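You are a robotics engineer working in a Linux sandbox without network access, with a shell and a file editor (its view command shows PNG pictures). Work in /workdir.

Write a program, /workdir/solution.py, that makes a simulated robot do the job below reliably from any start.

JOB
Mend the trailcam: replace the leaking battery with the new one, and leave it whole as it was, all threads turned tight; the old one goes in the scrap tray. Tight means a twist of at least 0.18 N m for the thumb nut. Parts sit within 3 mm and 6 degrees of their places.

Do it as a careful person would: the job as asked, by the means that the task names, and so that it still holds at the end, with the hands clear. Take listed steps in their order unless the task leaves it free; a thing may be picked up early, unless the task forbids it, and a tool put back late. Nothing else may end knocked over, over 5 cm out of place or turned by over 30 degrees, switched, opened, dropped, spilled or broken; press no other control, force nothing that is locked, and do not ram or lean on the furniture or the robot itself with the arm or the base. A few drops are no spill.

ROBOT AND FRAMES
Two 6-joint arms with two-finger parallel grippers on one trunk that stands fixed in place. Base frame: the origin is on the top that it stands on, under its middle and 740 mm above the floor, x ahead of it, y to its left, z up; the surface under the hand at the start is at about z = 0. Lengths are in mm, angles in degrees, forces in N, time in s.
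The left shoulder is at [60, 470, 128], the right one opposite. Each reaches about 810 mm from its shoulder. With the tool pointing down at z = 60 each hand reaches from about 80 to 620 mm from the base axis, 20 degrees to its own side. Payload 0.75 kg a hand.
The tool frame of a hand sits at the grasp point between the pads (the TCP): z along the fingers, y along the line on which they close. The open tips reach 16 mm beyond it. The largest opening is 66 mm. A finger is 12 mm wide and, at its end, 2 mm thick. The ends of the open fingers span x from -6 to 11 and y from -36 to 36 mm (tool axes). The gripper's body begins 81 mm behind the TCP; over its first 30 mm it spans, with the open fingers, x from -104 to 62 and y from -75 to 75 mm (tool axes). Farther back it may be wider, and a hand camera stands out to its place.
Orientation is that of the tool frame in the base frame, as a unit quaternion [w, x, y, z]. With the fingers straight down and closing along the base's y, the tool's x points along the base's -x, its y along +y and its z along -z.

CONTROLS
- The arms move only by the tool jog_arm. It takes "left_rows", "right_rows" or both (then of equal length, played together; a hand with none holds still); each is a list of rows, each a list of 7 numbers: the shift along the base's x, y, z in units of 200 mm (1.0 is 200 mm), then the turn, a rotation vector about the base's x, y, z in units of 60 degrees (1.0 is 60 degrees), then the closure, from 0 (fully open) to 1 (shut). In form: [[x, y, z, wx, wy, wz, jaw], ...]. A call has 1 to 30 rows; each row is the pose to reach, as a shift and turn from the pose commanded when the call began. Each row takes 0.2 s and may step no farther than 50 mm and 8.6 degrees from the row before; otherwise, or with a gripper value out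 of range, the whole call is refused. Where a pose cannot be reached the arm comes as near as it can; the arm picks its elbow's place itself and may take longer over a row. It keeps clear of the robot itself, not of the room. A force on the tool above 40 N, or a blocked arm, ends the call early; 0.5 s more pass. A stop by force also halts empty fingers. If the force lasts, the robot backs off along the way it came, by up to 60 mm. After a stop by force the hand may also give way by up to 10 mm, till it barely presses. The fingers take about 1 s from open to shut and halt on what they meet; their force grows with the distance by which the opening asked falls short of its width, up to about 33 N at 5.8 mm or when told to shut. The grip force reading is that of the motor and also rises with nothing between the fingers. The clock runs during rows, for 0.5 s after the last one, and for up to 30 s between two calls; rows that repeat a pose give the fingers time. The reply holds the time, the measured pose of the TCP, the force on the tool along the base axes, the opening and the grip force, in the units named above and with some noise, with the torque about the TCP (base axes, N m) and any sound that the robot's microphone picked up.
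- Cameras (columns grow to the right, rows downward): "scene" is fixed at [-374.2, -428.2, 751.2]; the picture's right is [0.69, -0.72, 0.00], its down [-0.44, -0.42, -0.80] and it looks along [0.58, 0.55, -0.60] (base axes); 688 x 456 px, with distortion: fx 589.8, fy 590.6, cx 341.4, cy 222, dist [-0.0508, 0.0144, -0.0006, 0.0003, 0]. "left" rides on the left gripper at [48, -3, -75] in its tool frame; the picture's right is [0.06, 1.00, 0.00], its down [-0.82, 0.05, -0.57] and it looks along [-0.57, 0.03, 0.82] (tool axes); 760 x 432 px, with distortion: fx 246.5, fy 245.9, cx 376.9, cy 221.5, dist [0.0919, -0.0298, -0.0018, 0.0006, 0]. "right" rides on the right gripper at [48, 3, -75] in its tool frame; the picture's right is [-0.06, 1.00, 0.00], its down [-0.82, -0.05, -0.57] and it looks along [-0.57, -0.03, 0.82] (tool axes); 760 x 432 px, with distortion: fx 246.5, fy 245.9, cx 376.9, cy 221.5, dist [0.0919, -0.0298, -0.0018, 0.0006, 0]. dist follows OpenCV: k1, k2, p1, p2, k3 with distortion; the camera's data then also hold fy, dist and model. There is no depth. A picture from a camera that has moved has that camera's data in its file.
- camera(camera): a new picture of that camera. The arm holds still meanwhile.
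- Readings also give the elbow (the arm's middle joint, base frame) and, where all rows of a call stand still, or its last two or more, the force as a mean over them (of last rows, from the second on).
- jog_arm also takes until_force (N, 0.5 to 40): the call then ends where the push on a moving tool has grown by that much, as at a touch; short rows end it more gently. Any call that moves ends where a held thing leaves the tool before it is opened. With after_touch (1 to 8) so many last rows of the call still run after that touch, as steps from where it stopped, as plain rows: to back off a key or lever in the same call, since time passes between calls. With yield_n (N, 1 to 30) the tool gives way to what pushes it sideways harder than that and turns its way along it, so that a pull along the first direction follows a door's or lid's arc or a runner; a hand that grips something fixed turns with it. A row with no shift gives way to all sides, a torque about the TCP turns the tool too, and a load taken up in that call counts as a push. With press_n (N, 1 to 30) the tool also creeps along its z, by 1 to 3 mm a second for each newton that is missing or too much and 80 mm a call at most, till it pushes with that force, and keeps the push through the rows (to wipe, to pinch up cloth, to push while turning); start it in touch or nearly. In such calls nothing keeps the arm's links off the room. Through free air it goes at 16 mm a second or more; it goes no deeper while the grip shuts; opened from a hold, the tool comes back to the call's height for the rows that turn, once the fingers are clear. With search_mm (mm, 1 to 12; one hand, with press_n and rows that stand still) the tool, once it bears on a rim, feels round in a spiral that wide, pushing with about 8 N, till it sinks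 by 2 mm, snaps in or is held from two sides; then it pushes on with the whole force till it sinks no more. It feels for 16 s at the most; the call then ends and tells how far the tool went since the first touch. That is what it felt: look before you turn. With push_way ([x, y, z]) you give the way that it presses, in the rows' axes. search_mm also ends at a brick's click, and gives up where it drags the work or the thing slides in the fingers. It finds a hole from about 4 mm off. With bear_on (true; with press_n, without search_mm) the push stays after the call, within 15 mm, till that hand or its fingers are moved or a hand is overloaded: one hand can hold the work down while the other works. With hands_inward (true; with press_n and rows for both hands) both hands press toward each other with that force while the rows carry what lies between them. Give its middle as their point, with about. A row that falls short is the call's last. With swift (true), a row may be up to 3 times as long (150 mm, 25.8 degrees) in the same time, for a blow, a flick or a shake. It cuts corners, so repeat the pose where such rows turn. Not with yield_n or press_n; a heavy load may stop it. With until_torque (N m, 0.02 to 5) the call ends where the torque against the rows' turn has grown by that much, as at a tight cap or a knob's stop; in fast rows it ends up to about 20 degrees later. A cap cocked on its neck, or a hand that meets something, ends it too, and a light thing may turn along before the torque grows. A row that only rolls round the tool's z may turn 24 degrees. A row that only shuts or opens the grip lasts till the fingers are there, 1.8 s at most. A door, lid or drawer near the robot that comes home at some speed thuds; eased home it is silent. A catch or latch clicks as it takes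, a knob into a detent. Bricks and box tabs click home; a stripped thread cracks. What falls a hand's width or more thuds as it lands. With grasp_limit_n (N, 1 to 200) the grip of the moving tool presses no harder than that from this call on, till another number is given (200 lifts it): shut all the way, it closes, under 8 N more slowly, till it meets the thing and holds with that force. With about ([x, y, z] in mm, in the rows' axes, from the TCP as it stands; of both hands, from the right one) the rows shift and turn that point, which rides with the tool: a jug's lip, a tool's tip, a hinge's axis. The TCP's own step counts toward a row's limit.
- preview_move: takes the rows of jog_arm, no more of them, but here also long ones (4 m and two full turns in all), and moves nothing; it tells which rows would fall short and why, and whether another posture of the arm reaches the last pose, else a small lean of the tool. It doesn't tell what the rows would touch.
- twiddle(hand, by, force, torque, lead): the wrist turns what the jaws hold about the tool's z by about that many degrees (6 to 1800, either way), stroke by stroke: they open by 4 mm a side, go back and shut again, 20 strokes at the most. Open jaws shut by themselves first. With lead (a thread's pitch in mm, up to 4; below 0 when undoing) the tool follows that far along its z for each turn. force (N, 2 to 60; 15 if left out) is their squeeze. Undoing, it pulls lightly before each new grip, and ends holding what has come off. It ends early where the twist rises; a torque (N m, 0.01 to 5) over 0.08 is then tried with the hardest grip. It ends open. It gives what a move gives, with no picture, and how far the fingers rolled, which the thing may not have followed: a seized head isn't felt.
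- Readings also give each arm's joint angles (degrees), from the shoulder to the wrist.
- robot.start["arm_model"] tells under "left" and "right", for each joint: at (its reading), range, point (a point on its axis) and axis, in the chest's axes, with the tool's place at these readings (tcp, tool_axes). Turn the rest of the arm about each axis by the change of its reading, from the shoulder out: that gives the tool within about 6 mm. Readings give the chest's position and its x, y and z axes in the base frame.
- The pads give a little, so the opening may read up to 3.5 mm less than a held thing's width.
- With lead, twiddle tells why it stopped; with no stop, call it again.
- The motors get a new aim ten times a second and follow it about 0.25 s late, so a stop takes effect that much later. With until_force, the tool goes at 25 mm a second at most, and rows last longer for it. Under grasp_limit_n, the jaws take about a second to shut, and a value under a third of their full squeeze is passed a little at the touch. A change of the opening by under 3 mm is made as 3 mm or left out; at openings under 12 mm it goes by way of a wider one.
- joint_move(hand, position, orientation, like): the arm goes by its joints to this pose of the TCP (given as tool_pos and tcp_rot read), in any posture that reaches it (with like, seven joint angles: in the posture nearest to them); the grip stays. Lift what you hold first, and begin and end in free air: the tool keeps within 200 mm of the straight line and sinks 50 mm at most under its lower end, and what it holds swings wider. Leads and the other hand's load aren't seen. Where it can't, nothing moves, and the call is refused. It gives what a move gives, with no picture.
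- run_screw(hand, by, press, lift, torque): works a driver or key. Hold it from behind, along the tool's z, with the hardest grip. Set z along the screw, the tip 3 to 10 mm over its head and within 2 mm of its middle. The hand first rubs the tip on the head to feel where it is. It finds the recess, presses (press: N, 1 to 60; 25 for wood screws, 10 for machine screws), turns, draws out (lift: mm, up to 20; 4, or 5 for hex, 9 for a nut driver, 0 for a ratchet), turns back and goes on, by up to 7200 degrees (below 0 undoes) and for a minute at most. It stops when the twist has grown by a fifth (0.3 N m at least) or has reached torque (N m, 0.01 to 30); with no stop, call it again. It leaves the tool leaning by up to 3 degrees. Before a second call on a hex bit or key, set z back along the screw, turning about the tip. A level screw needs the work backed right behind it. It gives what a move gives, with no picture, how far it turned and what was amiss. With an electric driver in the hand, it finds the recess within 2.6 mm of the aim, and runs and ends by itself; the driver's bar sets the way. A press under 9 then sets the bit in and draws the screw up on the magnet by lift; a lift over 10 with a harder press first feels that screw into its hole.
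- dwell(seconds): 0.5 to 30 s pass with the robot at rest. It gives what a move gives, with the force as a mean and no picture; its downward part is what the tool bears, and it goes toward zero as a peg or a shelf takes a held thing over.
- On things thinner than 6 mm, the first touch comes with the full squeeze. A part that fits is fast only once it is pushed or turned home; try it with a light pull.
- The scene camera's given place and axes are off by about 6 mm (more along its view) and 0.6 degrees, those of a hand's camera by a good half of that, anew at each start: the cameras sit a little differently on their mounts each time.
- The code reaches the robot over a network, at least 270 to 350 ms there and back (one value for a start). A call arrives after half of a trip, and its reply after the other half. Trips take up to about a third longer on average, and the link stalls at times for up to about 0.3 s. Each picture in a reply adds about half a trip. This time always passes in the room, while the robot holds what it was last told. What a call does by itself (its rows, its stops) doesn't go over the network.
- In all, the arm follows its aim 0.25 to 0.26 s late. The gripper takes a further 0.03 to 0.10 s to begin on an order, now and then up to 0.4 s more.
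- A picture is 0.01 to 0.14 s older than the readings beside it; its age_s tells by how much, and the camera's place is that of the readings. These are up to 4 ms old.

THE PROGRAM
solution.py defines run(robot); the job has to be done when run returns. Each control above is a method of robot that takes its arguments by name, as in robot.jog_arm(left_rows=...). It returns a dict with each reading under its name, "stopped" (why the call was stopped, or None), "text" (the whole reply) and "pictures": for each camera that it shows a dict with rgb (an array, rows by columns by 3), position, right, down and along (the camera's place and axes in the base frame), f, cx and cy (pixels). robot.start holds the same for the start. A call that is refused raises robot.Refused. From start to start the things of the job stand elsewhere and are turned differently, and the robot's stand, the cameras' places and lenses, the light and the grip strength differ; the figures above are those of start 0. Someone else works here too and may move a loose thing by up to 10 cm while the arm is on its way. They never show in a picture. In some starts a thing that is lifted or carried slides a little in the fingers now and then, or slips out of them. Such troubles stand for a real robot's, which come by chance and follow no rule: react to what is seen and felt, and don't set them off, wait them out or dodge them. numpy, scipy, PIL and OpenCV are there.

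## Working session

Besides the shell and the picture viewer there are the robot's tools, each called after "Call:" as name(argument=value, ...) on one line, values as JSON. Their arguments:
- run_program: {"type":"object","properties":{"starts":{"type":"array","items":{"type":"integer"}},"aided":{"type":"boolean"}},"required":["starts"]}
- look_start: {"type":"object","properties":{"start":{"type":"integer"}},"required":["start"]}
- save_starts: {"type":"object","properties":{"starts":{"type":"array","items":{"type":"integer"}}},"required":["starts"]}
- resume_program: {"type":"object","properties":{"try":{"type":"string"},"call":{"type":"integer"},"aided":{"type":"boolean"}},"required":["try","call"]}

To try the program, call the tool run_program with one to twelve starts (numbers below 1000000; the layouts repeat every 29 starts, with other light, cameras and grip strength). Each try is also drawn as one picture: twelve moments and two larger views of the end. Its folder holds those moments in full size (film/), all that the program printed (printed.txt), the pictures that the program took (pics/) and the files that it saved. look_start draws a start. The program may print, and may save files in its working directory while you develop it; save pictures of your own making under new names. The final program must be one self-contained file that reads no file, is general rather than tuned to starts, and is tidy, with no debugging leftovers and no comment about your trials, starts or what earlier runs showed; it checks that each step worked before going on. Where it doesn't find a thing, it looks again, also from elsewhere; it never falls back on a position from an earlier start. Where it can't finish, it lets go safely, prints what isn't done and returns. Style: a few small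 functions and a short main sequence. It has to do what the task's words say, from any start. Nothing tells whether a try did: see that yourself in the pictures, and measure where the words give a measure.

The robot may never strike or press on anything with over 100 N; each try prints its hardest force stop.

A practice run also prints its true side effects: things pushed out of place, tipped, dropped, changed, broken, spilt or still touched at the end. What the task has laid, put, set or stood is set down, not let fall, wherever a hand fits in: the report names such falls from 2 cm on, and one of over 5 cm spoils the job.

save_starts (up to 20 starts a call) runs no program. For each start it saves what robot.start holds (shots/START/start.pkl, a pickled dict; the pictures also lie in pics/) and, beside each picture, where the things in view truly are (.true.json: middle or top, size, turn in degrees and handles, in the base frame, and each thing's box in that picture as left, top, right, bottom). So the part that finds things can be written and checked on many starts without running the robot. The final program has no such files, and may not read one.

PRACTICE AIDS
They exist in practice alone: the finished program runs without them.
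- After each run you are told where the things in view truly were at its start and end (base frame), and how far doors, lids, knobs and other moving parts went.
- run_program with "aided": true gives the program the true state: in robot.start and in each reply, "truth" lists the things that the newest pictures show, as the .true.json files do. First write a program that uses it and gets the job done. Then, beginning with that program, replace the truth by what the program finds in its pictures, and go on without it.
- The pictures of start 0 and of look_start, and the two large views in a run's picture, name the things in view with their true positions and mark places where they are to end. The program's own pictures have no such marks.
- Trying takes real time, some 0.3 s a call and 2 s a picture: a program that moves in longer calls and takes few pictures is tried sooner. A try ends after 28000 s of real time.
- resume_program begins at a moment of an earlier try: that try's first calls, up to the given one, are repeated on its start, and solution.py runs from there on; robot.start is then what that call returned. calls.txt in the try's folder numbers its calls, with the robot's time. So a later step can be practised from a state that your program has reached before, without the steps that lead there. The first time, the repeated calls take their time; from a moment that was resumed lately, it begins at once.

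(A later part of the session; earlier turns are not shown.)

```bash
cd /workdir/dev && cat src/d_arm.py src/e_bench.py
```

```text
# ---------------------------------------------------------------- an arm

UPPER_ARM, ELBOW_BEND, FOREARM, HAND = 305.85, 11.227, 300.0, 199.7
TIP, FULL_GAP, TRUNK_RADIUS = 18.4, 66.0, 31
MOUNTS = {'left': frame((47.9, -2.9, -73.6), (-28.07, -26.43, 83.65)),
          'right': frame((48.1, 2.9, -74.8), (-26.86, -28.54, 90.21))}
FINGER_EDGE = np.array([(17.7, 19.7, -28.1), (9.0, -0.3, 16.5), (-1.3, -0.35, 16.5), (-16.7, 3.4, -32.5)])
FINGER_ROOT = np.array([(31, 70, -50), (-25, 5.4, -59), (-25, 70, -59)])
JOINT_SLACK = np.array([0.2, 0.65, 0.45, 0.1, 0.3, 0.25])


def forward(joints):
    """The tool's pose, seen from the shoulder."""
    swing, lift, elbow, twist, wrist, roll = joints
    return (frame(turn=Z * swing) @ frame(turn=Y * (lift + ELBOW_BEND)) @ frame(Z * UPPER_ARM, Y * (elbow - ELBOW_BEND))
            @ frame(Z * FOREARM, Z * twist) @ frame(turn=Y * wrist) @ frame(Z * HAND, Z * roll))


def backward(pose):
    """The joints, elbow up, for a pose seen from the shoulder."""
    wrist = apply(pose, -Z * HAND)
    span, swing = norm(wrist), heading(wrist)
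    lean = heading((wrist[2], norm(wrist[:2])))
    upper, fore = (np.degrees(np.arccos(min(1, (a * a + span * span - b * b) / (2 * a * span))))
                   for a, b in ((UPPER_ARM, FOREARM), (FOREARM, UPPER_ARM)))
    rest = inv(frame(turn=Z * swing) @ frame(turn=Y * (lean + fore))) @ pose
    return np.array([swing, lean - upper - ELBOW_BEND, upper + fore + ELBOW_BEND, heading(rest[:2, 2]),
                     np.degrees(np.arccos(rest[2, 2])), heading((-rest[2, 0], rest[2, 1]))])


def yielding(joints, press):
    """How far the soft joints give under the arm's weight while the hand presses down with this force."""
    upper, fore = np.sin(np.radians(joints[1] + np.array([ELBOW_BEND, joints[2]])))
    return np.array([0, 1.05 * upper + 0.53 * fore - 0.05 * press * (upper + fore), (0.4 - 0.05 * press) * fore, 0, 0, 0])


def finger_outline():
    edges = []
    for side in (-1, 1):
        corners = (FINGER_EDGE + Y * FULL_GAP / 2) * (1, side, 1)
        edges += [(a + (b - a) * part, (b - a) / norm(b - a), -side * Y)
                  for a, b in zip(corners, corners[1:]) for part in np.linspace(0.1, 0.9, 24)]
    return np.array(edges)


class Arm:
    """One arm with its camera. Poses are true ones: the readings are corrected by what the pictures have shown.

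    errors holds the shift and turn of the arm's stand, the offsets of its joints, the shift and turn of its
    camera, and the shift and turn by which the reading of one picture is off.
    """

    SPREAD = np.array([30, 30, 6, 0.7, 0.7, 3] + [1, 1, 1, 3, 2.5, 2] + [0.5, 0.5, 0.7, 0.25, 0.25, 0.25]
                      + [0.2, 0.2, 0.2, 0.05, 0.05, 0.05])

    def __init__(self, robot, side):
        self.robot, self.side, self.reply = robot, side, robot.start
        self.outward = 1 if side == 'left' else -1
        self.shoulder = frame((60, 470 * self.outward, 128))
        self.forget_errors()
        self.mount = MOUNTS[side]
        self.bias, self.slack = np.zeros(6), JOINT_SLACK.copy()
        self.aim, self.jaw = None, 0.0
        self.calibrated = False
        self.load, self.hold = None, None

    def forget_errors(self):
        self.errors, self.doubt = np.zeros(24), np.diag(self.SPREAD ** 2)

    def read(self, name):
        return self.reply[f'{self.side}_{name}']

    @property
    def joints(self):
        pose = frame(self.read('tool_pos'), Rotation.from_quat(np.roll(self.read('tcp_rot'), -1)).as_rotvec(True))
        return backward(inv(self.shoulder) @ pose)

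    @property
    def pose(self):
        return self.stand(self.errors) @ forward(self.joints + self.errors[6:12])

    @property
    def holding(self):
        return self.load is not None and self.read('finger_gap') > self.load.grip_width - 5

    def stand(self, errors):
        return self.shoulder @ frame(errors[:3], errors[3:6])

    def solve(self, pose):
        return backward(inv(self.stand(self.errors)) @ pose) - self.errors[6:12]

    def reaches(self, pose):
        _, _, elbow, twist, wrist, roll = abs(self.solve(pose))
        to_trunk = norm(np.linspace(self.shoulder[:2, 3], apply(pose, -Z * HAND)[:2], 20)).min()
        return 28 < elbow < 160 and twist < 80 and 20 < wrist < 122 and roll < 165 and to_trunk > TRUNK_RADIUS + 40

    def facing(self, point, roll):
        """The pose at this point with the fingers down and the wrist at this roll."""
        return upright(*point, heading(point - self.shoulder[:3, 3]) + 180 - roll) @ DOWN

    def drawn_in(self, pose):
        """The pose, shifted toward the shoulder and eased at the wrist as far as the joints demand."""
        for _ in range(150):
            _, _, elbow, _, wrist, roll = self.solve(pose)
            if elbow < 32:
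                pose = frame((self.shoulder - pose)[:3, 3] * (0.005, 0.005, 0)) @ pose
            elif wrist > 123:
                pose = pose @ frame(turn=-0.5 * frame(turn=-Z * roll)[:3, 1])
            else:
                break
        return pose

    def camera(self, errors, joints):
        return (self.stand(errors) @ forward(joints + errors[6:12])
                @ frame(errors[12:15] + errors[18:21], errors[15:18] + errors[21:]) @ self.mount)

    def look(self):
        view = View(self.robot.camera(camera=self.side)['pictures'][self.side])
        view.joints = backward(inv(self.shoulder) @ view.pose @ inv(MOUNTS[self.side]))
        view.pose = self.camera(self.errors, view.joints)
        for side in (-1, 1):
            corners = (np.vstack([FINGER_EDGE, FINGER_ROOT]) + Y * self.read('finger_gap') / 2) * (1, side, 1)
            hull = cv2.convexHull(np.int32(view.pixels(apply(inv(self.mount), corners))))
            cv2.fillConvexPoly(view.clear, hull, 0)
            cv2.polylines(view.clear, [hull], True, 0, 7)
        return view

    def find_mount(self):
        """Finds where the camera sits on the hand, by the open fingers in its picture."""
        view, edges = View(self.robot.camera(camera=self.side)['pictures'][self.side]), finger_outline()
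        fits = [view.fit(lambda pose: edges, lambda x: inv(frame(x[:3], x[3:]) @ MOUNTS[self.side]), np.zeros(6),
                         np.diag([8, 4, 11, 0.06, 0.06, 0.06]), np.array([a, b, 0.0, 0, 0, 0]))
                for a in (-6, -2, 2, 6) for b in (-3, 0, 3)]
        share, x, _ = max(fits, key=itemgetter(0))
        if share > 0.6:
            self.mount = frame(x[:3], x[3:]) @ MOUNTS[self.side]
        return share > 0.6

    def register(self, view, solids, place):
        """Corrects the arm's errors by a thing of known place in the picture. Returns how well it fits, or 0."""
        def fit(start):
            return view.fit(lambda pose: view.outline(solids, pose), lambda x: inv(self.camera(x, view.joints)) @ place,
                            self.errors, self.doubt, start, (14, 10, 7, 5, 3, 2, 2))
        share, errors, doubt = fit(self.errors)
        if share < 0.9:
            share, errors, doubt = fit(errors)
        if share < 0.78:
            return 0
        self.errors[:18], self.doubt[:18, :18] = errors[:18], doubt[:18, :18]
        self.doubt[:3, :3] += 0.01 * np.eye(3)
        return share

    def anchor(self):
        """Shifts and turns the frame of all poses so that the arm stands where it should. Returns that change."""
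        stand = frame(self.errors[:3], self.errors[3:6])
        level = upright(*self.errors[:2], 0, self.errors[5])
        self.errors[:6] = 0, 0, self.errors[2], *turn_between(np.eye(4), inv(level) @ stand)
        return self.shoulder @ inv(level) @ inv(self.shoulder)

    def correct_height(self, by):
        """Takes in that the fingertips lie lower, by so much, than the camera made them out to be."""
        if abs(by) > 5:
            self.calibrated = False
            raise Mishap('touch and sight disagree')
        self.errors[[2, 14]] -= by

    def send(self, rows, aim, **limits):
        """Plays rows of shift and turn that lead to this aim. Returns whether they ended at the torque asked."""
        rows = [[*map(float, shift / 200), *map(float, turn / 60), self.jaw] for shift, turn in rows]
        self.reply = self.robot.jog_arm(**{f'{self.side}_rows': rows}, **limits)
        stopped = self.reply['stopped']
        self.aim = self.joints if stopped else aim
        if stopped and 'torque' not in stopped:
            raise Mishap(stopped)
        return bool(stopped)

    def reset_aim(self):
        """In free air: commands the pose that holds the arm where it is, so that the command is known."""
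        joints = self.joints
        self.aim, self.bias = joints - yielding(joints, 0), np.zeros(6)
        pose = self.shoulder @ forward(self.aim)
        self.reply = self.robot.joint_move(hand=self.side, position=pose[:3, 3].tolist(),
                                           orientation=np.roll(Rotation.from_matrix(pose[:3, :3]).as_quat(), 1).tolist())

    def move(self, goal, pace=30.0, press=None):
        """Goes straight to a pose, leading each joint by its sag and friction. press: the force that it is to bear."""
        start, end = self.joints, self.solve(goal)
        here, there = forward(start)[:3, 3], forward(end)[:3, 3]
        turn = abs(end - start)[[0, 3, 5]].sum() + abs((end - start)[[1, 2, 4]].sum())
        count = int(max(norm(there - here) / pace, turn / 6.5)) + 1
        aims, way, last = [], np.zeros(6), start
        for part in np.r_[np.linspace(0, 1, count + 1)[1:], 1, 1]:
            pose = forward(start + (end - start) * part)
            pose[:3, 3] = here + (there - here) * part
            joints = backward(pose)
            way, last = np.clip(way + (joints - last) / 0.1, -1, 1), joints
            aims.append(joints - yielding(joints, press or 0) + self.bias + way * self.slack)
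        aims.append(aims[-1] - way * self.slack)
        for part in np.array_split(aims, len(aims) // 24 + 1):
            origin = forward(self.aim)
            self.send([((pose - origin)[:3, 3], turn_between(origin, pose)) for pose in map(forward, part)], part[-1])
        if 'out of reach' in self.reply['text']:
            self.reset_aim()
        elif press is None:
            short = np.clip(end - self.joints, -0.6, 0.6) * (abs(way) > 0.9)
            self.bias += 0.3 * short
            self.slack = np.clip(self.slack + 0.2 * short * way, 0.4 * JOINT_SLACK, 1.8 * JOINT_SLACK)

    def travel(self, goal):
        """Goes to a pose; unless it is close by, high enough for the fingers and their load to clear the trailcam."""
        height = STUD_TOP + 18 + (self.load.grip_height if self.load else TIP)

        def way_up(pose):
            rise = height - pose[2, 3]
            straight = max([0] + [by for by in np.linspace(0, rise, 30) if self.reaches(raised(pose, by))])
            return [raised(pose, straight)] * bool(straight > 3) + [self.drawn_in(raised(pose, rise))] * bool(rise > straight + 3)
        close = norm((goal - self.pose)[:2, 3]) < 38 and norm(turn_between(self.pose, goal)) < 12
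        for pose in [goal] if close else way_up(self.pose) + way_up(goal)[::-1] + [goal]:
            self.move(pose, 22 if self.load else 32)

    def settle(self, goal, tip=10.0, within=0.5):
        """Brings the point that lies tip beyond the TCP onto the goal's axis. The last bit is left to the wrist,
        which is finer than the arm. Returns the goal with the slight lean that this takes."""
        point, leaned = apply(goal, Z * tip), goal
        for _ in range(8):
            self.move(leaned, 15)
            wrist = apply(self.pose, -Z * HAND)
            leaned = goal.copy()
            if norm((wrist - apply(goal, -Z * HAND)) * (1, 1, 1.8)) < 2.3:
                axis = (point - wrist) / norm(point - wrist)
                leaned = frame(turn=np.degrees(np.cross(goal[:3, 2], axis))) @ goal
                leaned[:3, 3] = wrist + axis * HAND
                if norm((apply(self.pose, Z * tip) - point)[:2]) < within:
                    break
        return raised(leaned, goal[2, 3] - leaned[2, 3])

    def lower(self, goal, force):
        """Feels its way down toward and past the goal till it bears with this force. Returns the height left."""
        press, gained = 0.0, 0.0
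        start = left = self.pose[2, 3] - goal[2, 3]
        while (press < force - 3 or gained > 0.6) and left > -8:
            step = 6 if press == 0 and 9 < left < start - 9 else 3
            self.move(raised(goal, left - step), step / 2, press)
            gained, left = left - self.pose[2, 3] + goal[2, 3], self.pose[2, 3] - goal[2, 3]
            press = np.clip(press + 1.5 * (step - max(gained, 0)) - 1, 0, force - 3)
        return left

    def roll(self, by, rest=0, **limits):
        """Rolls the wrist alone, clockwise from above, and rests. Returns whether it ended at the torque asked."""
        axis, angles = forward(self.aim)[:3, 2], np.linspace(0, by, int(abs(by) / 21) + 2)[1:]
        rows = [(0 * Z, axis * angle) for angle in [*angles, *[by] * rest]]
        return self.send(rows, self.aim + (0, 0, 0, 0, 0, by), **limits)

    def open(self, gap=FULL_GAP):
        self.jaw = float(max(0.0, 1 - gap / FULL_GAP))
        self.send([(0 * Z, 0 * Z)], self.aim)

    def shut(self, force=200):
        self.jaw = 1.0
        self.send([(0 * Z, 0 * Z)], self.aim, grasp_limit_n=force)
        return self.read('finger_gap')


# ---------------------------------------------------------------- the bench: what stands where

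ROBOT_FEET = [(0, 0, 80, 105), (0, 0, TRUNK_RADIUS, 270),  # x, y, radius, height
              *((60, y, radius, height) for y in (-470, 470) for radius, height in ((135, 30), (65, 270)))]
LOOKOUTS, LOOKOUT_HEIGHT = ((200, 110), (300, 200), (130, 260)), 325


def beyond(x, y, half_length, half_width):
    """Distance from a rectangle about the origin; below 0 inside it."""
    dx, dy = abs(x) - half_length, abs(y) - half_width
    return np.hypot(np.maximum(dx, 0), np.maximum(dy, 0)) + np.minimum(np.maximum(dx, dy), 0)


def distance(thing, pose, points):
    """Level distance of points from the thing's footprint."""
    x, y, _ = apply(inv(pose), points).T
    return np.hypot(x, y) - thing.width / 2 if thing.round else beyond(x, y, thing.length / 2, thing.width / 2)


def hand_room(grip, gap, obstacles):
    """Distance, across the fingers, from the hand at this pose to the nearest of these points."""
    x, y, z = apply(inv(grip), obstacles).T
    body, camera = beyond(x + 21, y, 83, 75)[z < -73], beyond(x - 48, y, 27, 26)[z < -56]
    fingers = beyond(x, y, np.minimum(16 - 0.3 * z, 32), np.minimum(gap / 2 + 12 - 0.45 * z, 75))[z < TIP + 3]
    off_table = apply(grip, [(-104, 0, -81), (66, 0, -62)])[:, 2].min() > 15
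    return np.r_[body, camera, fingers, 100 if off_table else -100].min()


def best_grip(arm, part, pose, hold, obstacles, least_room=-6, any_way=False):
    """The part's pose, turned to suit the arm if it is round, and the hand's pose on it; None, None if there is none.

    hold is the part's pose in the hand; with any_way the hand may also lean, or take the part the other way round.
    """
    near, options = obstacles[norm((obstacles - pose[:3, 3])[:, :2]) < 260], []
    for yaw in range(0, 360, 10 if part.round else 180 if any_way else 360):
        turned = pose @ upright(0, 0, 0, yaw)
        for lean in (0, 15, -15, 30, -30) if any_way else (0,):
            grip = turned @ inv(hold) @ frame(Z * (12 - abs(lean) / 15), Y * lean) @ frame(-Z * 12)
            room = hand_room(grip, part.grip_width + 20, near)
            if room > least_room and arm.reaches(grip) and arm.reaches(raised(grip, 65)):
                *_, twist, _, roll = abs(arm.solve(grip))
                strain = 0.8 * abs(lean) + 0.05 * twist + (0.02 * roll if part.round else yaw / 15)
                options.append((min(4 * room, room + 24, 44) - strain, turned if part.round else pose, grip))
    return max(options, key=itemgetter(0), default=[None] * 3)[1:]


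class Bench:
    """The two arms, the nearer one first, and what is known of the things."""

    def __init__(self, robot):
        self.robot, self.arms = robot, [Arm(robot, 'left'), Arm(robot, 'right')]
        self.trailcam = Thing('trailcam', [block(136, 52, 0, 165)], 'green')
        self.tray = Thing('scrap tray', TRAY, 'red')
        self.nuts = [Part('thumb nut', NUT, 'grey', (x, 165), grip_height=21, entry=12, home=8.7)
                     for x in (STUD_X, -STUD_X)]
        self.cover = Part('cover', COVER, 'green', (0, 125), grip_height=35, entry=52, home=2.2)
        self.bar = Part('contact bar', BAR, 'red', (0, 147), grip_height=24, entry=30, home=8)
        self.cells = [Battery('battery', -30), Battery('leaking battery', 0), Battery('battery', 30)]
        self.new_cell = Battery('new battery', 0, grip_height=40, rise=None)
        self.parts = [*self.nuts, self.cover, self.bar, *self.cells, self.new_cell]
        self.bare = np.zeros(len(SQUARES), bool)

    def seat(self, part):
        return self.trailcam.pose @ part.place

    def assembly(self):
        """The solids of the trailcam as it now is."""
        return BODY + [solid.at(raised(part.place, part.rise))
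                       for part in self.parts if part.rise is not None for solid in part.solids]

    def standing(self, but):
        return [thing for thing in (self.trailcam, self.tray, *self.parts) if thing.pose is not None and thing is not but]

    def note_place(self, thing, pose):
        """Records where a thing stands; the table close round it hides nothing else."""
        thing.pose = pose
        self.bare |= distance(thing, pose, SQUARES) < 12 + thing.height / 5

    def free_squares(self, but):
        """The squares that were seen bare, and on which nothing is known to stand but this thing."""
        free = closed(self.bare.reshape(GRID.shape[:2]), 5) > 0
        free[[0, -1]] = free[:, [0, -1]] = False
        return np.all([free.ravel(), norm(SQUARES) > TRUNK_RADIUS]
                      + [distance(thing, thing.pose, SQUARES) > 3 for thing in self.standing(but)], axis=0)

    def heights(self, but):
        """How high things stand on each square. What is not known is taken to rise steeply, as the leaflet does."""
        taken = ~self.free_squares(but)
        depth = cv2.dilate(np.float32(taken).reshape(GRID.shape[:2]), np.ones((25, 1)))
        for column in range(1, depth.shape[1]):
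            depth[:, column] *= depth[:, column - 1] + 1
        heights = 25 + 11 * depth.ravel()
        for x, y, radius, height in ROBOT_FEET:
            heights[norm(SQUARES[:, :2] - (x, y)) < radius] = height
        for thing in self.standing(but):
            heights[distance(thing, thing.pose, SQUARES) <= 3] = 123 if thing is self.trailcam else thing.height
        return (heights * taken).reshape(GRID.shape[:2])

    def obstacles(self, but):
        """Points on the sides of all that stands on the table but this thing."""
        heights, points = self.heights(but), []
        for level in range(0, 270, 30):
            rim = (heights > level) > cv2.erode(np.uint8(heights > level), None)
            points.append(GRID[rim] + np.outer(np.minimum(heights[rim], level + 30), Z))
        upper = [solid.samples[::4, 0] for solid in self.assembly()[len(BODY):]]
        studs = drum(3, 150, STUD_TOP, [(-STUD_X, 0), (STUD_X, 0)]).corners
        return np.vstack(points + [apply(self.trailcam.pose, np.vstack(upper + [studs]))])

    def free_spot(self, giver, taker):
        """A pose on the bare table, near the trailcam, where the giver can stand its load and the taker get at it."""
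        part, spots = giver.load, []
        obstacles = self.obstacles(part)
        for at in SQUARES[self.free_squares(part) & (SQUARES[:, :2] % 18 == 0).all(1) & (SQUARES[:, 0] > 40)]:
            reach = {arm: norm((at - arm.shoulder[:3, 3])[:2]) for arm in self.arms}
            if 200 < reach[giver] < 550 and 200 < reach[taker] < 640:
                near = obstacles[norm((obstacles - at)[:, :2]) < 200]
                far = 0.5 * norm(at - self.trailcam.pose[:3, 3]) + 2 * max(reach[giver], reach[taker], 440)
                shared = max(reach.values()) < 620  # kept for passing things from hand to hand
                for pose in (upright(*at, yaw) for yaw in range(0, 1 if part.round else 360, 30)):
                    gaps = distance(part, pose, near)
                    gap, to_tall = np.r_[gaps, 60].min(), np.r_[gaps[near[:, 2] > 100], 130].min()
                    if gap > 25 and (part.round or abs(taker.solve(pose @ part.grip)[5]) < 110):
                        spots.append((far + 250 * shared - 4 * gap - 2 * to_tall, pose))
        for room, any_way in ((25, False), (10, False), (10, True), (0, True)):
            for _, pose in sorted(spots, key=itemgetter(0))[:500]:
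                if best_grip(taker, part, pose, inv(part.grip), obstacles, room, any_way)[0] is not None:
                    pose, _ = best_grip(giver, part, pose, giver.hold, obstacles, room)
                    if pose is not None:
                        return pose
        raise Failed(f'there is no free place for the {part.name}')

    def use(self, arm):
        """Makes this arm the one at work, with the other out of its way."""
        if arm is not self.arm:
            withdraw(self.arm)
        self.arm = arm
        if not arm.calibrated:
            survey(self, arm)
        return arm


def withdraw(arm):
    arm.travel(arm.drawn_in(raised(arm.pose, LOOKOUT_HEIGHT - arm.pose[2, 3])))
    arm.move(arm.facing((270, 420 * arm.outward, LOOKOUT_HEIGHT), 0))


# ---------------------------------------------------------------- finding things

def look_round(arm, x, y):
    """Pictures to all sides from above this place."""
    views = []
    if not arm.load:
        arm.open()
    for roll in (-144, -72, 0, 72, 144):
        arm.travel(arm.drawn_in(arm.facing((max(x, 130), y, LOOKOUT_HEIGHT), roll)))
        views.append(arm.look())
    return views


def lock_on(bench, arm, views, solids):
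    """Gives the arm its first fix on the trailcam, by the sighting that the pictures bear out best."""
    def fix(sighting):
        _, pose, first = sighting
        known = pose if bench.trailcam.pose is None else bench.trailcam.pose
        arm.forget_errors()
        arm.errors[:3] = (known - pose)[:3, 3]
        if norm(arm.errors[:3]) < 90 and arm.register(first, solids, known):
            return sum(arm.register(view, solids, known) for view in views), known
        arm.forget_errors()
        return 0, None
    shape = Thing('trailcam', [block(136, 52, 0, 125 if bench.cover.rise is None else 165)], 'green')
    seen = sorted([(*sighting, view) for view in views for sighting in sightings(view, shape)], key=itemgetter(0))
    return fix(max(seen[-5:], key=lambda sighting: fix(sighting)[0]))[1] if seen else None


def survey(bench, arm):
    """Finds the trailcam, learns the arm's errors from it, and notes the bare table, the tray and the new battery."""
    solids = bench.assembly()
    arm.forget_errors()
    arm.open()
    mounted = arm.find_mount()
    for x, y in LOOKOUTS:
        views = look_round(arm, x, y * arm.outward)
        mounted = arm.find_mount() or mounted
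        pose = lock_on(bench, arm, views, solids) if mounted else None
        if pose is not None:
            break
    else:
        raise Failed('the trailcam was not found')
    misfits = []
    for roll in (140, 80, 25, -25, -80, -140):
        arm.travel(arm.drawn_in(arm.facing(apply(pose, Z * 220), roll) @ frame(X * 60, Y * 4 * np.sign(roll))))
        views.append(arm.look())
        if not arm.register(views[-1], solids, pose):
            misfits.append(views[-1])
    if sum(not arm.register(view, solids, pose) for view in misfits) > 1:
        raise Mishap('the pictures of the trailcam disagree')
    arm.calibrated = True
    if bench.trailcam.pose is None:
        bench.note_place(bench.trailcam, arm.anchor() @ pose)
    for view in views:
        view.pose = arm.camera(arm.errors, view.joints)
        bench.bare |= view.shows('table', SQUARES)
    for thing in (bench.tray, bench.new_cell):
        if thing.pose is None and bench.cover.rise == 0 and bench.new_cell.rise is None:
            spot(bench, thing, views)


def in_sight(bench, thing, pose, eye):
    """Whether the line of sight to the thing's top is clear of the others that could be taken for it."""
    top = apply(pose, Z * thing.height)
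    for other in bench.standing(thing):
        line = np.linspace(top, eye + (top - eye) * (eye[2] - other.height) / (eye[2] - top[2]), 9)
        if thing.colour in (other.colour, 'label') and distance(other, other.pose, line).min() < 5:
            return False
    return True


def spot(bench, thing, views):
    """Notes where these pictures show the thing standing. Returns whether they do."""
    where, found = thing.pose is None or bench.free_squares(thing), []
    for view in views:
        for _, pose in sightings(view, thing, where):
            score = np.mean(sorted(other.likeness(thing, pose) for other in views)[-2:])
            if score > 0.5 and in_sight(bench, thing, pose, view.pose[:3, 3]):
                last = view.pose if thing.pose is None else thing.pose
                found.append((score - norm((pose - last)[:2, 3]) / 1000, pose))
    if found:
        pose = max(found, key=itemgetter(0))[1]
        reversed_ = thing.pose is not None and pose[:3, 0] @ thing.pose[:3, 0] < 0
        bench.note_place(thing, pose @ upright(0, 0, 0, 180 * reversed_))
    return bool(found)


def spot_fallen(bench, cell, views):
    """Notes whether these pictures show the battery lying, and which way its blue minus end then points."""
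    cell.regard_as(lying=True)
    cell.regard_as(lying=spot(bench, cell, views))
    end = block(8, 16, 18, 22).corners + X * 15
    cell.pose = max(cell.pose, cell.pose @ upright(0, 0, 0, 180),
                    key=lambda pose: sum(view.shows('grey', apply(pose, end)).sum() for view in views))
    return cell.lying


def search(bench, thing):
    """Looks for a thing from above where it was, then from elsewhere."""
    arms = [bench.arm] if bench.arm.load else bench.arms
    last = [] if thing.pose is None else [(bench.arm, *thing.pose[:2, 3])]
    for arm, x, y in last + [(arm, x, y * arm.outward) for arm in arms for x, y in LOOKOUTS]:
        views = look_round(bench.use(arm), x, y)
        if (last and isinstance(thing, Battery) and spot_fallen(bench, thing, views)) or spot(bench, thing, views):
            return
    raise Failed(f'the {thing.name} was not found')


def hover(bench, arm, thing):
    """Brings the hand over a thing on the table, following it if it has been moved.

    Returns the poses of part and hand for taking it, or for setting the load on it; None, None if this arm can't.
    """
    for _ in range(6):
        part, hold = (arm.load, arm.hold) if arm.load else (thing, inv(thing.grip))
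        viewpoint = frame((-10, 0, -170) if arm.load else (20 * (part.length > 100), 0, -100))
        pose, grip = best_grip(bench.use(arm), part, thing.pose, hold, bench.obstacles(thing), any_way=not arm.load)
        if pose is None:
            return None, None
        arm.travel(arm.drawn_in(grip @ viewpoint))
        view = arm.look()
        if not spot(bench, thing, [view]):
            search(bench, thing)
        elif norm((thing.pose - pose)[:2, 3]) < 12 and (part.round or norm(turn_between(thing.pose, pose)) < 10):
            exact = measure(view, thing, thing.pose, [5, 4, 0.5, 0.3, 0.3, 0.01 if thing.round else 4])
            exact = upright(*exact[:3, 3], heading((pose if part.round else exact)[:, 0]))
            return exact, exact @ inv(pose) @ grip
    raise Failed(f'the {thing.name} was not found')


def check_leak(bench):
    """Makes sure that the crusted, greenish battery is the middle one, which stands plus end up like the new one."""
    arm = bench.use(bench.arms[0])
    for yaw in (90, 0, -90):
        arm.travel(arm.drawn_in(bench.trailcam.pose @ upright(0, 0, 215, yaw) @ DOWN))
        view = arm.look()
        tops = [sample(view.rgb, view.pixels(apply(inv(view.pose) @ bench.seat(cell), drum(8, 47, 48).corners)))
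                for cell in bench.cells]
        one, middle, other = np.log(np.median(tops, axis=1) + 6) @ (-0.5, 1, -0.5)
        if middle > max(one, other) + 0.025:
            return
    raise Failed('the middle battery does not seem to be the leaking one')
```

```bash
cd /workdir/dev && cat see.py; cat t_look.py; cat mkres.sh; cat wrap.py; tail -40 runs/026_start111/out.txt 2>/dev/null || ls /workdir/runs | tail -5
```

```text
"""see.py RUN [n n n | tag=regex] [crop=l,t,r,b] [s=scale] [c=cols] [masks] [raw]"""
import sys,re,glob,pickle
exec(''.join(open(f).read() for f in sorted(glob.glob('/workdir/dev/src/*.py'))))
from PIL import Image
np.set_printoptions(precision=2,suppress=True,linewidth=200)
def load(run):
    d=glob.glob(f'/workdir/runs/{run}')[0]; LOG,FITS,CAL=pickle.load(open(d+'/log.pkl','rb')); cal={c[0]:c for c in CAL}; out={}; last=None
    for n,tag,name,kw,r in LOG:
        if name=='camera': out[n]=dict(n=n,tag=tag,pic=r['pictures'][kw['camera']],fits=[f for f in FITS if f[0]==n],cal=cal.get(n),truth=r.get('truth'),last=last)
        else: last=r
    return out
def view(e):
    p=dict(e['pic']); p['rgb']=cv2.imdecode(p['rgb'],1); v=View(p); v.raw=p['rgb']; v.n=e['n']
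    if e['cal']:
        v.joints=backward(inv(frame((60,470 if e['cal'][1]=='left' else -470,128)))@v.pose@inv(MOUNTS[e['cal'][1]]))
        v.pose=e['cal'][5]; v.clear=np.unpackbits(e['cal'][6])[:v.clear.size].reshape(v.clear.shape)
    return v
def maskim(v):
    im=np.full(v.raw.shape,200,np.uint8)
    for k,c in(('table',(230,200,60)),('green',(0,160,0)),('red',(255,0,0)),('grey',(0,0,0))): im[v.colours[k]>0]=c
    im[v.clear==0]//=2; return im
def tile(v,pts=(),s=1,crop=(0,0,760,432),text='',img=None):
    l,t,r,b=crop; img=((v.raw/255)**.75*255).astype(np.uint8) if img is None else img
    im=cv2.resize(img[t:b,l:r],None,fx=s,fy=s,interpolation=cv2.INTER_CUBIC)
    for u in pts:
        u=np.round((u-(l,t)+.5)*s-1).astype(int)
        if 0<=u[0]<im.shape[1] and 0<=u[1]<im.shape[0]: im[u[1]:u[1]+2,u[0]:u[0]+2]=(0,255,255)
    cv2.putText(im,text,(3,14),0,.45,(0,0,0),3); cv2.putText(im,text,(3,14),0,.45,(255,255,255),1); return im
def sheet(ims,cols,name='a'):
    ims=list(ims)
    while len(ims)%cols: ims.append(ims[0]*0)
    Image.fromarray(np.vstack([np.hstack(ims[i:i+cols]) for i in range(0,len(ims),cols)])).save(f'/workdir/pics/{name}.png')
if __name__=='__main__':
    o=dict(a.split('=',1) for a in sys.argv[2:] if '=' in a); ims=[]
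    for run in sys.argv[1].split(','):
      E=load(run); ns=[int(a) for a in sys.argv[2:] if a.isdigit()]+[n for n in E if 'tag' in o and re.search(o['tag'],E[n]['tag'])]
      crop=tuple(map(int,o.get('crop','0,0,760,432').split(','))); s=float(o.get('s',1))
      for n in ns[:int(o.get('max',99))]:
        e=E[n]; v=view(e); f=max(e['fits'],key=lambda f:f[1]) if e['fits'] and 'best' in sys.argv else e['fits'][-1] if e['fits'] else None
        ims.append(tile(v,f[2] if f and 'raw' not in sys.argv else (),s,crop,f"{run[9:]}:{n} {e['tag'][-24:]} "+('%.2f'%f[1] if f else '')))
        if 'masks' in sys.argv: ims.append(tile(v,(),s,crop,'',maskim(v)))
    sheet(ims,int(o.get('c',2)),o.get('o','a'))


def recover(bench):
    arm = bench.arm; part = arm.load; arm.load = None; arm.open()
    arm.move(arm.drawn_in(raised(arm.pose, 30)), 8); arm.reset_aim()
    for yaw in (0, 60, 120, -60, -120):
        arm.travel(arm.drawn_in(bench.trailcam.pose @ upright(0, 0, 225, yaw) @ DOWN @ frame(X * 30))); arm.look()
    raise ValueError
#!/bin/sh
# mkres.sh RUN CALL [extra.py]
cd /workdir/dev; { [ -n "$3" ] && cat $3; printf "\n_REPLAY = ('$1', $2)\n"; } > /tmp/res.py; ./build.sh /tmp/res.py


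# ================================================================ DEV LOGGING (not in the final file)
import pickle as _pk, traceback as _tb, time as _time, sys as _sys
_LOG, _OUT, _N = [], [], [0]
np.set_printoptions(precision=2, suppress=True, linewidth=200)
def dbg(*a): _OUT.append('      # ' + ' '.join(map(str, a)))
def P(T): return None if T is None else f'{T[:3,3].round(1)} yaw {heading(T[:3,0]):.1f} z {T[:3,2].round(3)}'
class _Robot:
    def __init__(s, r):
        s.r = r; s.start = r.start; s.Refused = r.Refused; s.tr = {}; s.old = []
        if '_REPLAY' in globals():
            s.old = _pk.load(open(f'/workdir/runs/{_REPLAY[0]}/log.pkl', 'rb'))[0][:_REPLAY[1] + 1]; s.start = s.old.pop(0)[4]
        _LOG.append((0, 'start', 'start', {}, {k: v for k, v in s.start.items() if k != 'pictures'}))
    def _do(s, name, tag, kw):
        if not s.old: return getattr(s.r, name)(**kw)
        n, t, nm, k, r = s.old.pop(0)
        if nm != name or t.split('/')[-1] != tag.split('/')[-1]: raise RuntimeError(f'replay diverged at {n}: {t} {nm} vs {tag} {name}')
        for p in (r.get('pictures') or {}).values(): p['rgb'] = cv2.imdecode(p['rgb'], 1)
        return r
    def __getattr__(s, name):
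        def call(**kw):
            f = _sys._getframe(1); st = []
            while f and f.f_code.co_name not in ('run',):
                if not f.f_code.co_name.startswith(('_', '<', 'send', 'attempt')): st.append(f.f_code.co_name)
                f = f.f_back
            tag = '/'.join(st[::-1][-5:])
            try: r = s._do(name, tag, kw)
            except s.Refused as e:
                _OUT.append(f'REFUSED {tag} {name} {e} {str(kw)[:600]}'); raise
            _N[0] += 1
            side = kw.get('hand') or kw.get('camera') or ('left' if 'left_rows' in kw else 'right')
            _LOG.append((_N[0], tag, name, kw, {k: v for k, v in r.items() if k != 'pictures' or name == 'camera'}))
            if name == 'camera': _OUT.append(f'{_N[0]} {tag} PICTURE {side}')
            else:
                g = lambda k: r[f'{side}_{k}']
                extra = {k: v for k, v in r.items() if not k.startswith(('left', 'right', 'chest')) and k not in ('text', 'pictures', 'truth', 'time') and v}
                _OUT.append(f"{_N[0]} {tag} t={r['time']} {side[0]} p={g('tool_pos')} j7={g('joint angles')[6]} F={g('contact_force')} Tz={g('ft_torque')[2]} gap={g('finger_gap')}/{g('grip_force')} {extra or ''}")
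            now = {(t['name'], str(t.get('centre', t.get('top'))), t.get('yaw'), t.get('tilt')) for t in r.get('truth') or []}
            for k in sorted(now - set(s.tr), key=str): _OUT.append(f'      T {k}')
            s.tr.update(dict.fromkeys(now))
            return r
        return call
def _spy(owner, name, say):
    old = getattr(owner, name) if not isinstance(owner, dict) else owner[name]
    def _new(*a, **k):
        r = old(*a, **k); t = say(r, *a, **k)
        if t is not None: dbg(name, t)
        return r
    owner.__setitem__(name, _new) if isinstance(owner, dict) else setattr(owner, name, _new)
_FITS, _CAL = [], []
def _fit(r, view, outline, to_camera, *a, **k):
    T = to_camera(r[1]); e = outline(T); _FITS.append((getattr(view, 'n', _N[0]), r[0], view.pixels(apply(T, e[:, 0])).astype(np.float32), T))
    if hasattr(view, 'n'): return f'share {r[0]:.2f} n {len(e)}' + (f' x {r[1]}' if len(r[1]) < 10 else '')
def _look(v, arm): v.n = _N[0]; _CAL.append((v.n, arm.side, arm.errors.copy(), arm.doubt.copy(), arm.mount.copy(), v.pose.copy(), np.packbits(v.clear), None if arm.hold is None else arm.hold.copy()))
_spy(View, 'fit', _fit); _spy(Arm, 'look', _look)
_spy(Arm, 'register', lambda r, arm, *a: f'{r} {arm.errors[:18]}')
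_spy(Arm, 'move', lambda r, arm, goal, pace=0, press=None: f'to {goal[:3,3].round(1)} err {(arm.pose - goal)[:3,3].round(1)} dq {arm.joints - arm.solve(goal)} press {press and round(press,1)}')
_spy(Arm, 'settle', lambda r, arm, *a, **k: f'bias {arm.bias} slack {arm.slack}')
_spy(Arm, 'lower', lambda r, *a, **k: f'left {r:.1f}')
_spy(globals(), 'sightings', lambda r, v, t, *a, **k: f'{t.name} ' + '; '.join(f'{s:.2f} {p[:2,3].round(0)} {heading(p[:3,0]):.0f}' for s, p in r[:3]))
_spy(globals(), 'spot', lambda r, b, t, v: f'{t.name} {r} {P(t.pose)}')
_spy(globals(), 'hover', lambda r, b, a, t: f'{a.side} {t.name} {P(r[0])} grip {P(r[1])}')
_spy(globals(), 'feel', lambda r, b, a, t, *k: f'{t.name} rise {t.rise}')
_spy(globals(), 'tighten', lambda r, a, f: f'twist {r:.2f} friction {f:.2f}')
_spy(globals(), 'check_hold', lambda r, a: f'{a.load.name} {(a.load.grip @ a.hold)[:3, 3]} {turn_between(np.eye(4), a.load.grip @ a.hold)}')
_spy(globals(), 'survey', lambda r, b, a: f'{a.side} {P(b.trailcam.pose)} {a.errors[:18]}')
_spy(View, 'likeness', lambda r, v, t, p: f'{t.name} {r:.2f}' if _sys._getframe(2).f_code.co_name == 'pick_up' else None)
def print(*a): _OUT.append('PRINT ' + ' '.join(map(str, a))); _sys.stdout.write(' '.join(map(str, a)) + '\n')
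_run = run
def run(robot):
    t = _time.process_time()
    try: _run(_Robot(robot))
    except Exception: print(_tb.format_exc()[-900:])
    finally:
        _OUT.append(f'cpu {_time.process_time() - t:.1f}')
        open('out.txt', 'w').write('\n'.join(_OUT) + '\n')
        for e in _LOG:
            for p in (e[4].get('pictures') or {}).values(): p['rgb'] = cv2.imencode('.png', np.asarray(p['rgb'], np.uint8))[1]
        _pk.dump((_LOG, _FITS, _CAL), open('log.pkl', 'wb'))
025_start108
025_start109
025_start110
025_start111
026_start111
```

```bash
cd /workdir/dev && python3 see.py 026_start111 tag=recover c=2
```

```text
(no output)
```

View /workdir/pics/a.png

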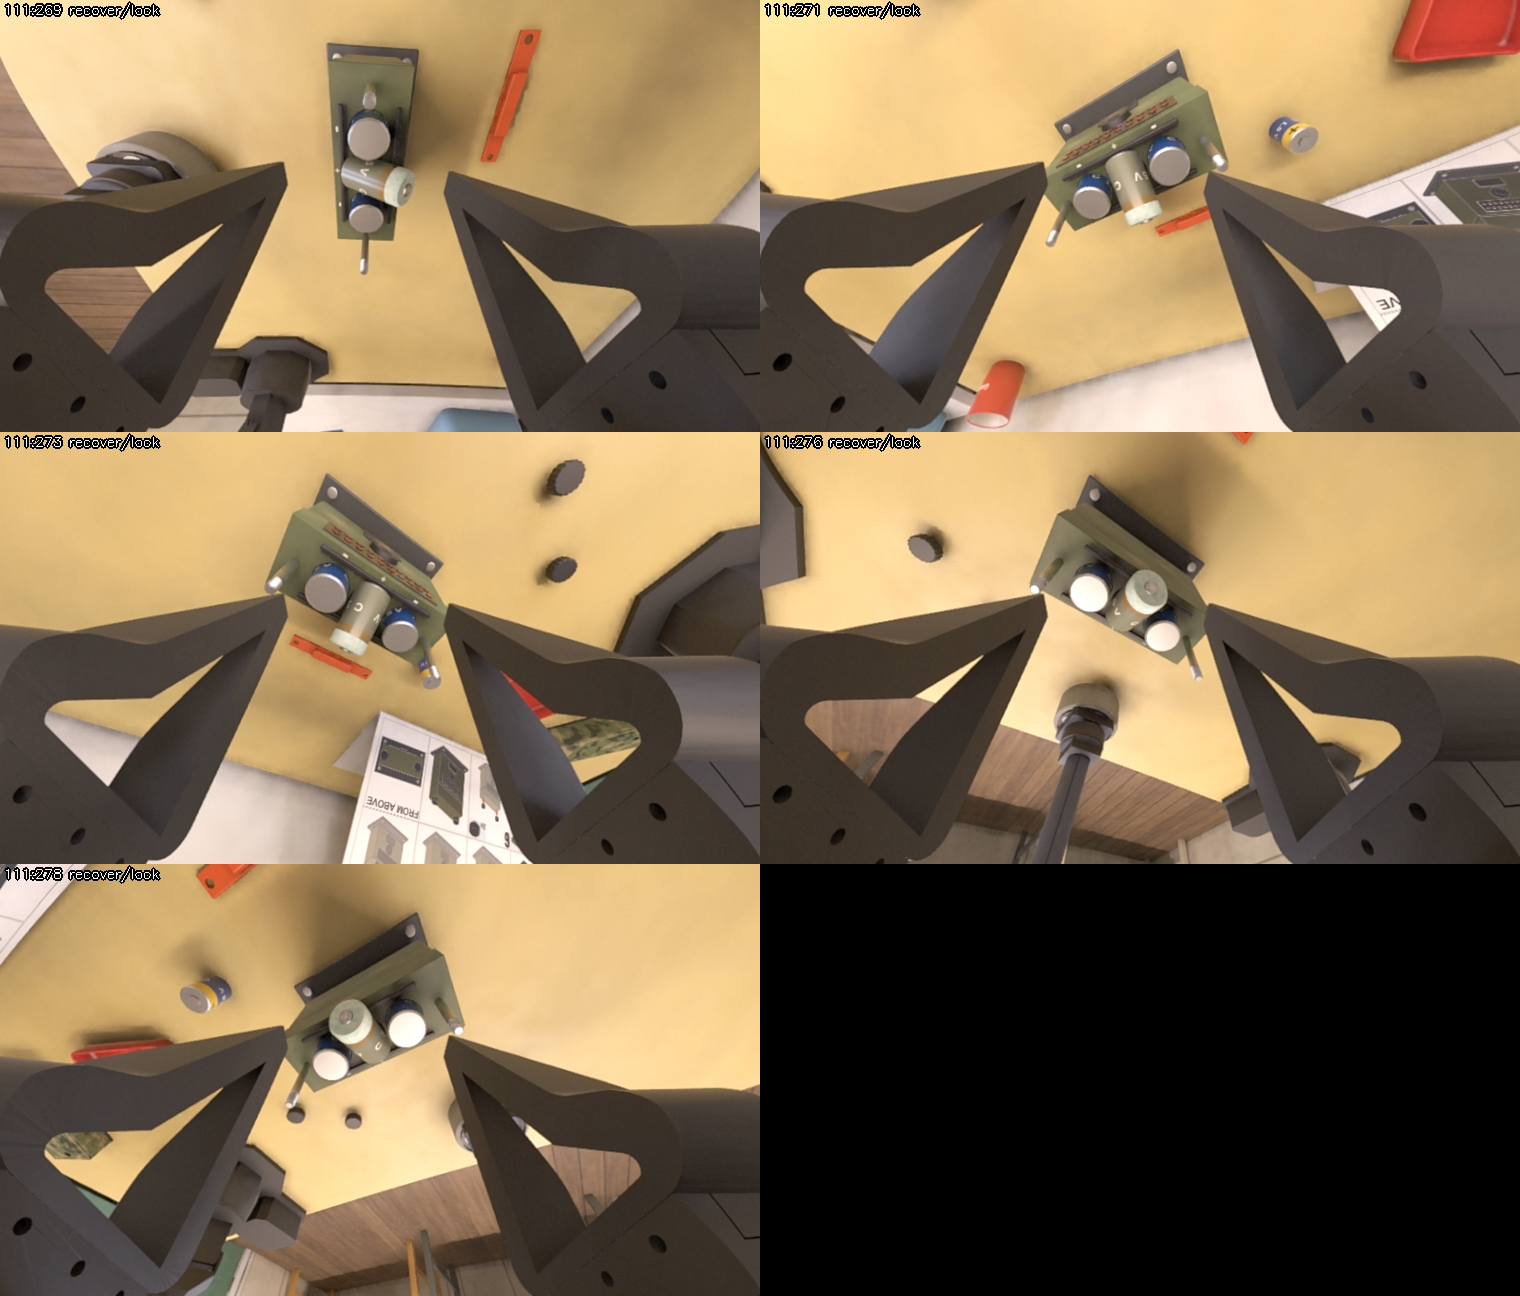

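```bash
cd /workdir && grep -n "^26[0-9] " -A6 runs/026_start111/out.txt | cut -c1-220 | head -90; ls runs/025_start110 runs/025_start110/film
```

```text
574:260 take/take_off/grasp/settle/move t=556.8 l p=[242.8, 63.6, 171.1] j7=-22.6 F=[3.2, -6.2, 0.9] Tz=-0.01 gap=45.8/0.0 
575-      # move to [230.6  60.  172.4] err [ 0.2 -0.4  0.2] dq [-0.03 -0.11  0.13  0.07 -0.29 -0.  ] press None
576-      # settle bias [ 0.2  -0.12  0.14 -0.17 -0.09  0.24] slack [0.08 0.78 0.59 0.15 0.26 0.12]
577:261 scrap/take/take_off/grasp/move t=559.0 l p=[241.5, 66.1, 149.1] j7=-22.6 F=[-3.8, 8.3, -5.5] Tz=-0.02 gap=45.8/0.0 
578-      # move to [230.5  60.  150.5] err [-0.9  2.3  0.2] dq [ 0.07 -0.28  0.39 -0.14  0.2  -0.04] press None
579:262 take/take_off/grasp/settle/move t=560.6 l p=[242.5, 64.3, 148.3] j7=-22.6 F=[0.0, 1.6, -2.3] Tz=0.01 gap=45.8/0.0 
580-      # move to [230.6  60.  150.5] err [ 0.1  0.5 -0.6] dq [ 0.09 -0.06  0.22 -0.13 -0.15 -0.02] press None
581-      # settle bias [ 0.2  -0.02 -0.04 -0.17 -0.14  0.24] slack [0.08 0.85 0.56 0.15 0.3  0.12]
582:263 take/take_off/grasp/close_on/shut t=562.0 l p=[242.2, 64.2, 148.4] j7=-22.6 F=[2.2, -4.2, 0.5] Tz=0.03 gap=24.6/32.5 
583:264 scrap/take/take_off/lift/move t=566.5 l p=[243.2, 65.2, 208.1] j7=-22.6 F=[3.1, -5.6, 3.6] Tz=0.01 gap=0.0/23.9 {'stopped': 'stopped in row 16 (left hand): the held thing left the tool; the commanded pose is now 
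584-PRINT scrap leaking battery: stopped in row 16 (left hand): the held thing left the tool; the commanded pose is now the measured one
585:265 recover/open t=576.3 l p=[242.7, 64.6, 207.5] j7=-22.6 F=[3.8, -9.0, 5.1] Tz=0.02 gap=66.0/0.0 
586-      T ('cam scrap', '[281.0, 384.0, 4.0]', -111.0, None)
587-      T ('mug', '[598.0, -443.0, 48.0]', -60.0, 0)
588-      T ('new battery', '[318.0, 221.0, 25.0]', -158.0, 0)
589-      T ('scrap tray', '[281.0, 384.0, 13.0]', -111.0, 0)
590-      T ('thumb nut', '[131.0, 257.0, 9.0]', 0.0, 0)
591-      T ('thumb nut', '[80.0, 184.0, 9.0]', -32.0, 0)
--
593:266 recover/move t=578.5 l p=[242.2, 64.9, 244.6] j7=-22.8 F=[-3.3, 7.1, -8.2] Tz=0.0 gap=66.0/0.1 
594-      # move to [230.4  60.3 239.1] err [-0.6  0.1  7.1] dq [-0.   -0.5  -0.62 -0.14  0.31  0.25] press None
595:267 recover/reset_aim t=579.5 l p=[242.3, 64.6, 244.8] j7=-22.8 F=[3.5, -9.4, 5.3] Tz=0.02 gap=66.0/0.0 
596:268 recover/travel/move t=581.4 l p=[244.0, 97.6, 224.8] j7=-24.7 F=[-0.1, -0.6, -0.2] Tz=-0.01 gap=66.0/0.1 
597-      # move to [231.1  93.  225. ] err [ 0.6 -0.2  1.5] dq [ 0.01 -0.09 -0.16  0.11 -0.01  0.14] press None
598:269 recover/look PICTURE left
599-      T ('battery', '[240.0, 100.0, 122.0]', -90.0, 180)
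600-      T ('battery', '[240.0, 40.0, 122.0]', -90.0, 180)
601-      T ('contact bar', '[387.0, 99.0, 6.0]', -89.0, 0)
602-      T ('leaking battery', '[248.0, 70.0, 138.0]', -91.0, 54)
603-270 recover/travel/move t=585.5 l p=[218.3, 81.1, 220.6] j7=39.4 F=[5.6, -14.7, 5.1] Tz=0.04 gap=66.0/0.0 
604-      # move to [204.9  78.4 225. ] err [ 0.9 -1.2 -2.9] dq [ 0.13  0.69 -0.41 -0.17  0.3   0.22] press None
runs/025_start110:
calls.txt
film
film.png
log.pkl
out.txt
pics
printed.txt
solution.py

runs/025_start110/film:
00_0s.png
01_30s.png
02_68s.png
03_91s.png
04_115s.png
05_145s.png
06_192s.png
07_242s.png
08_305s.png
09_382s.png
10_502s.png
11_611s.png
```

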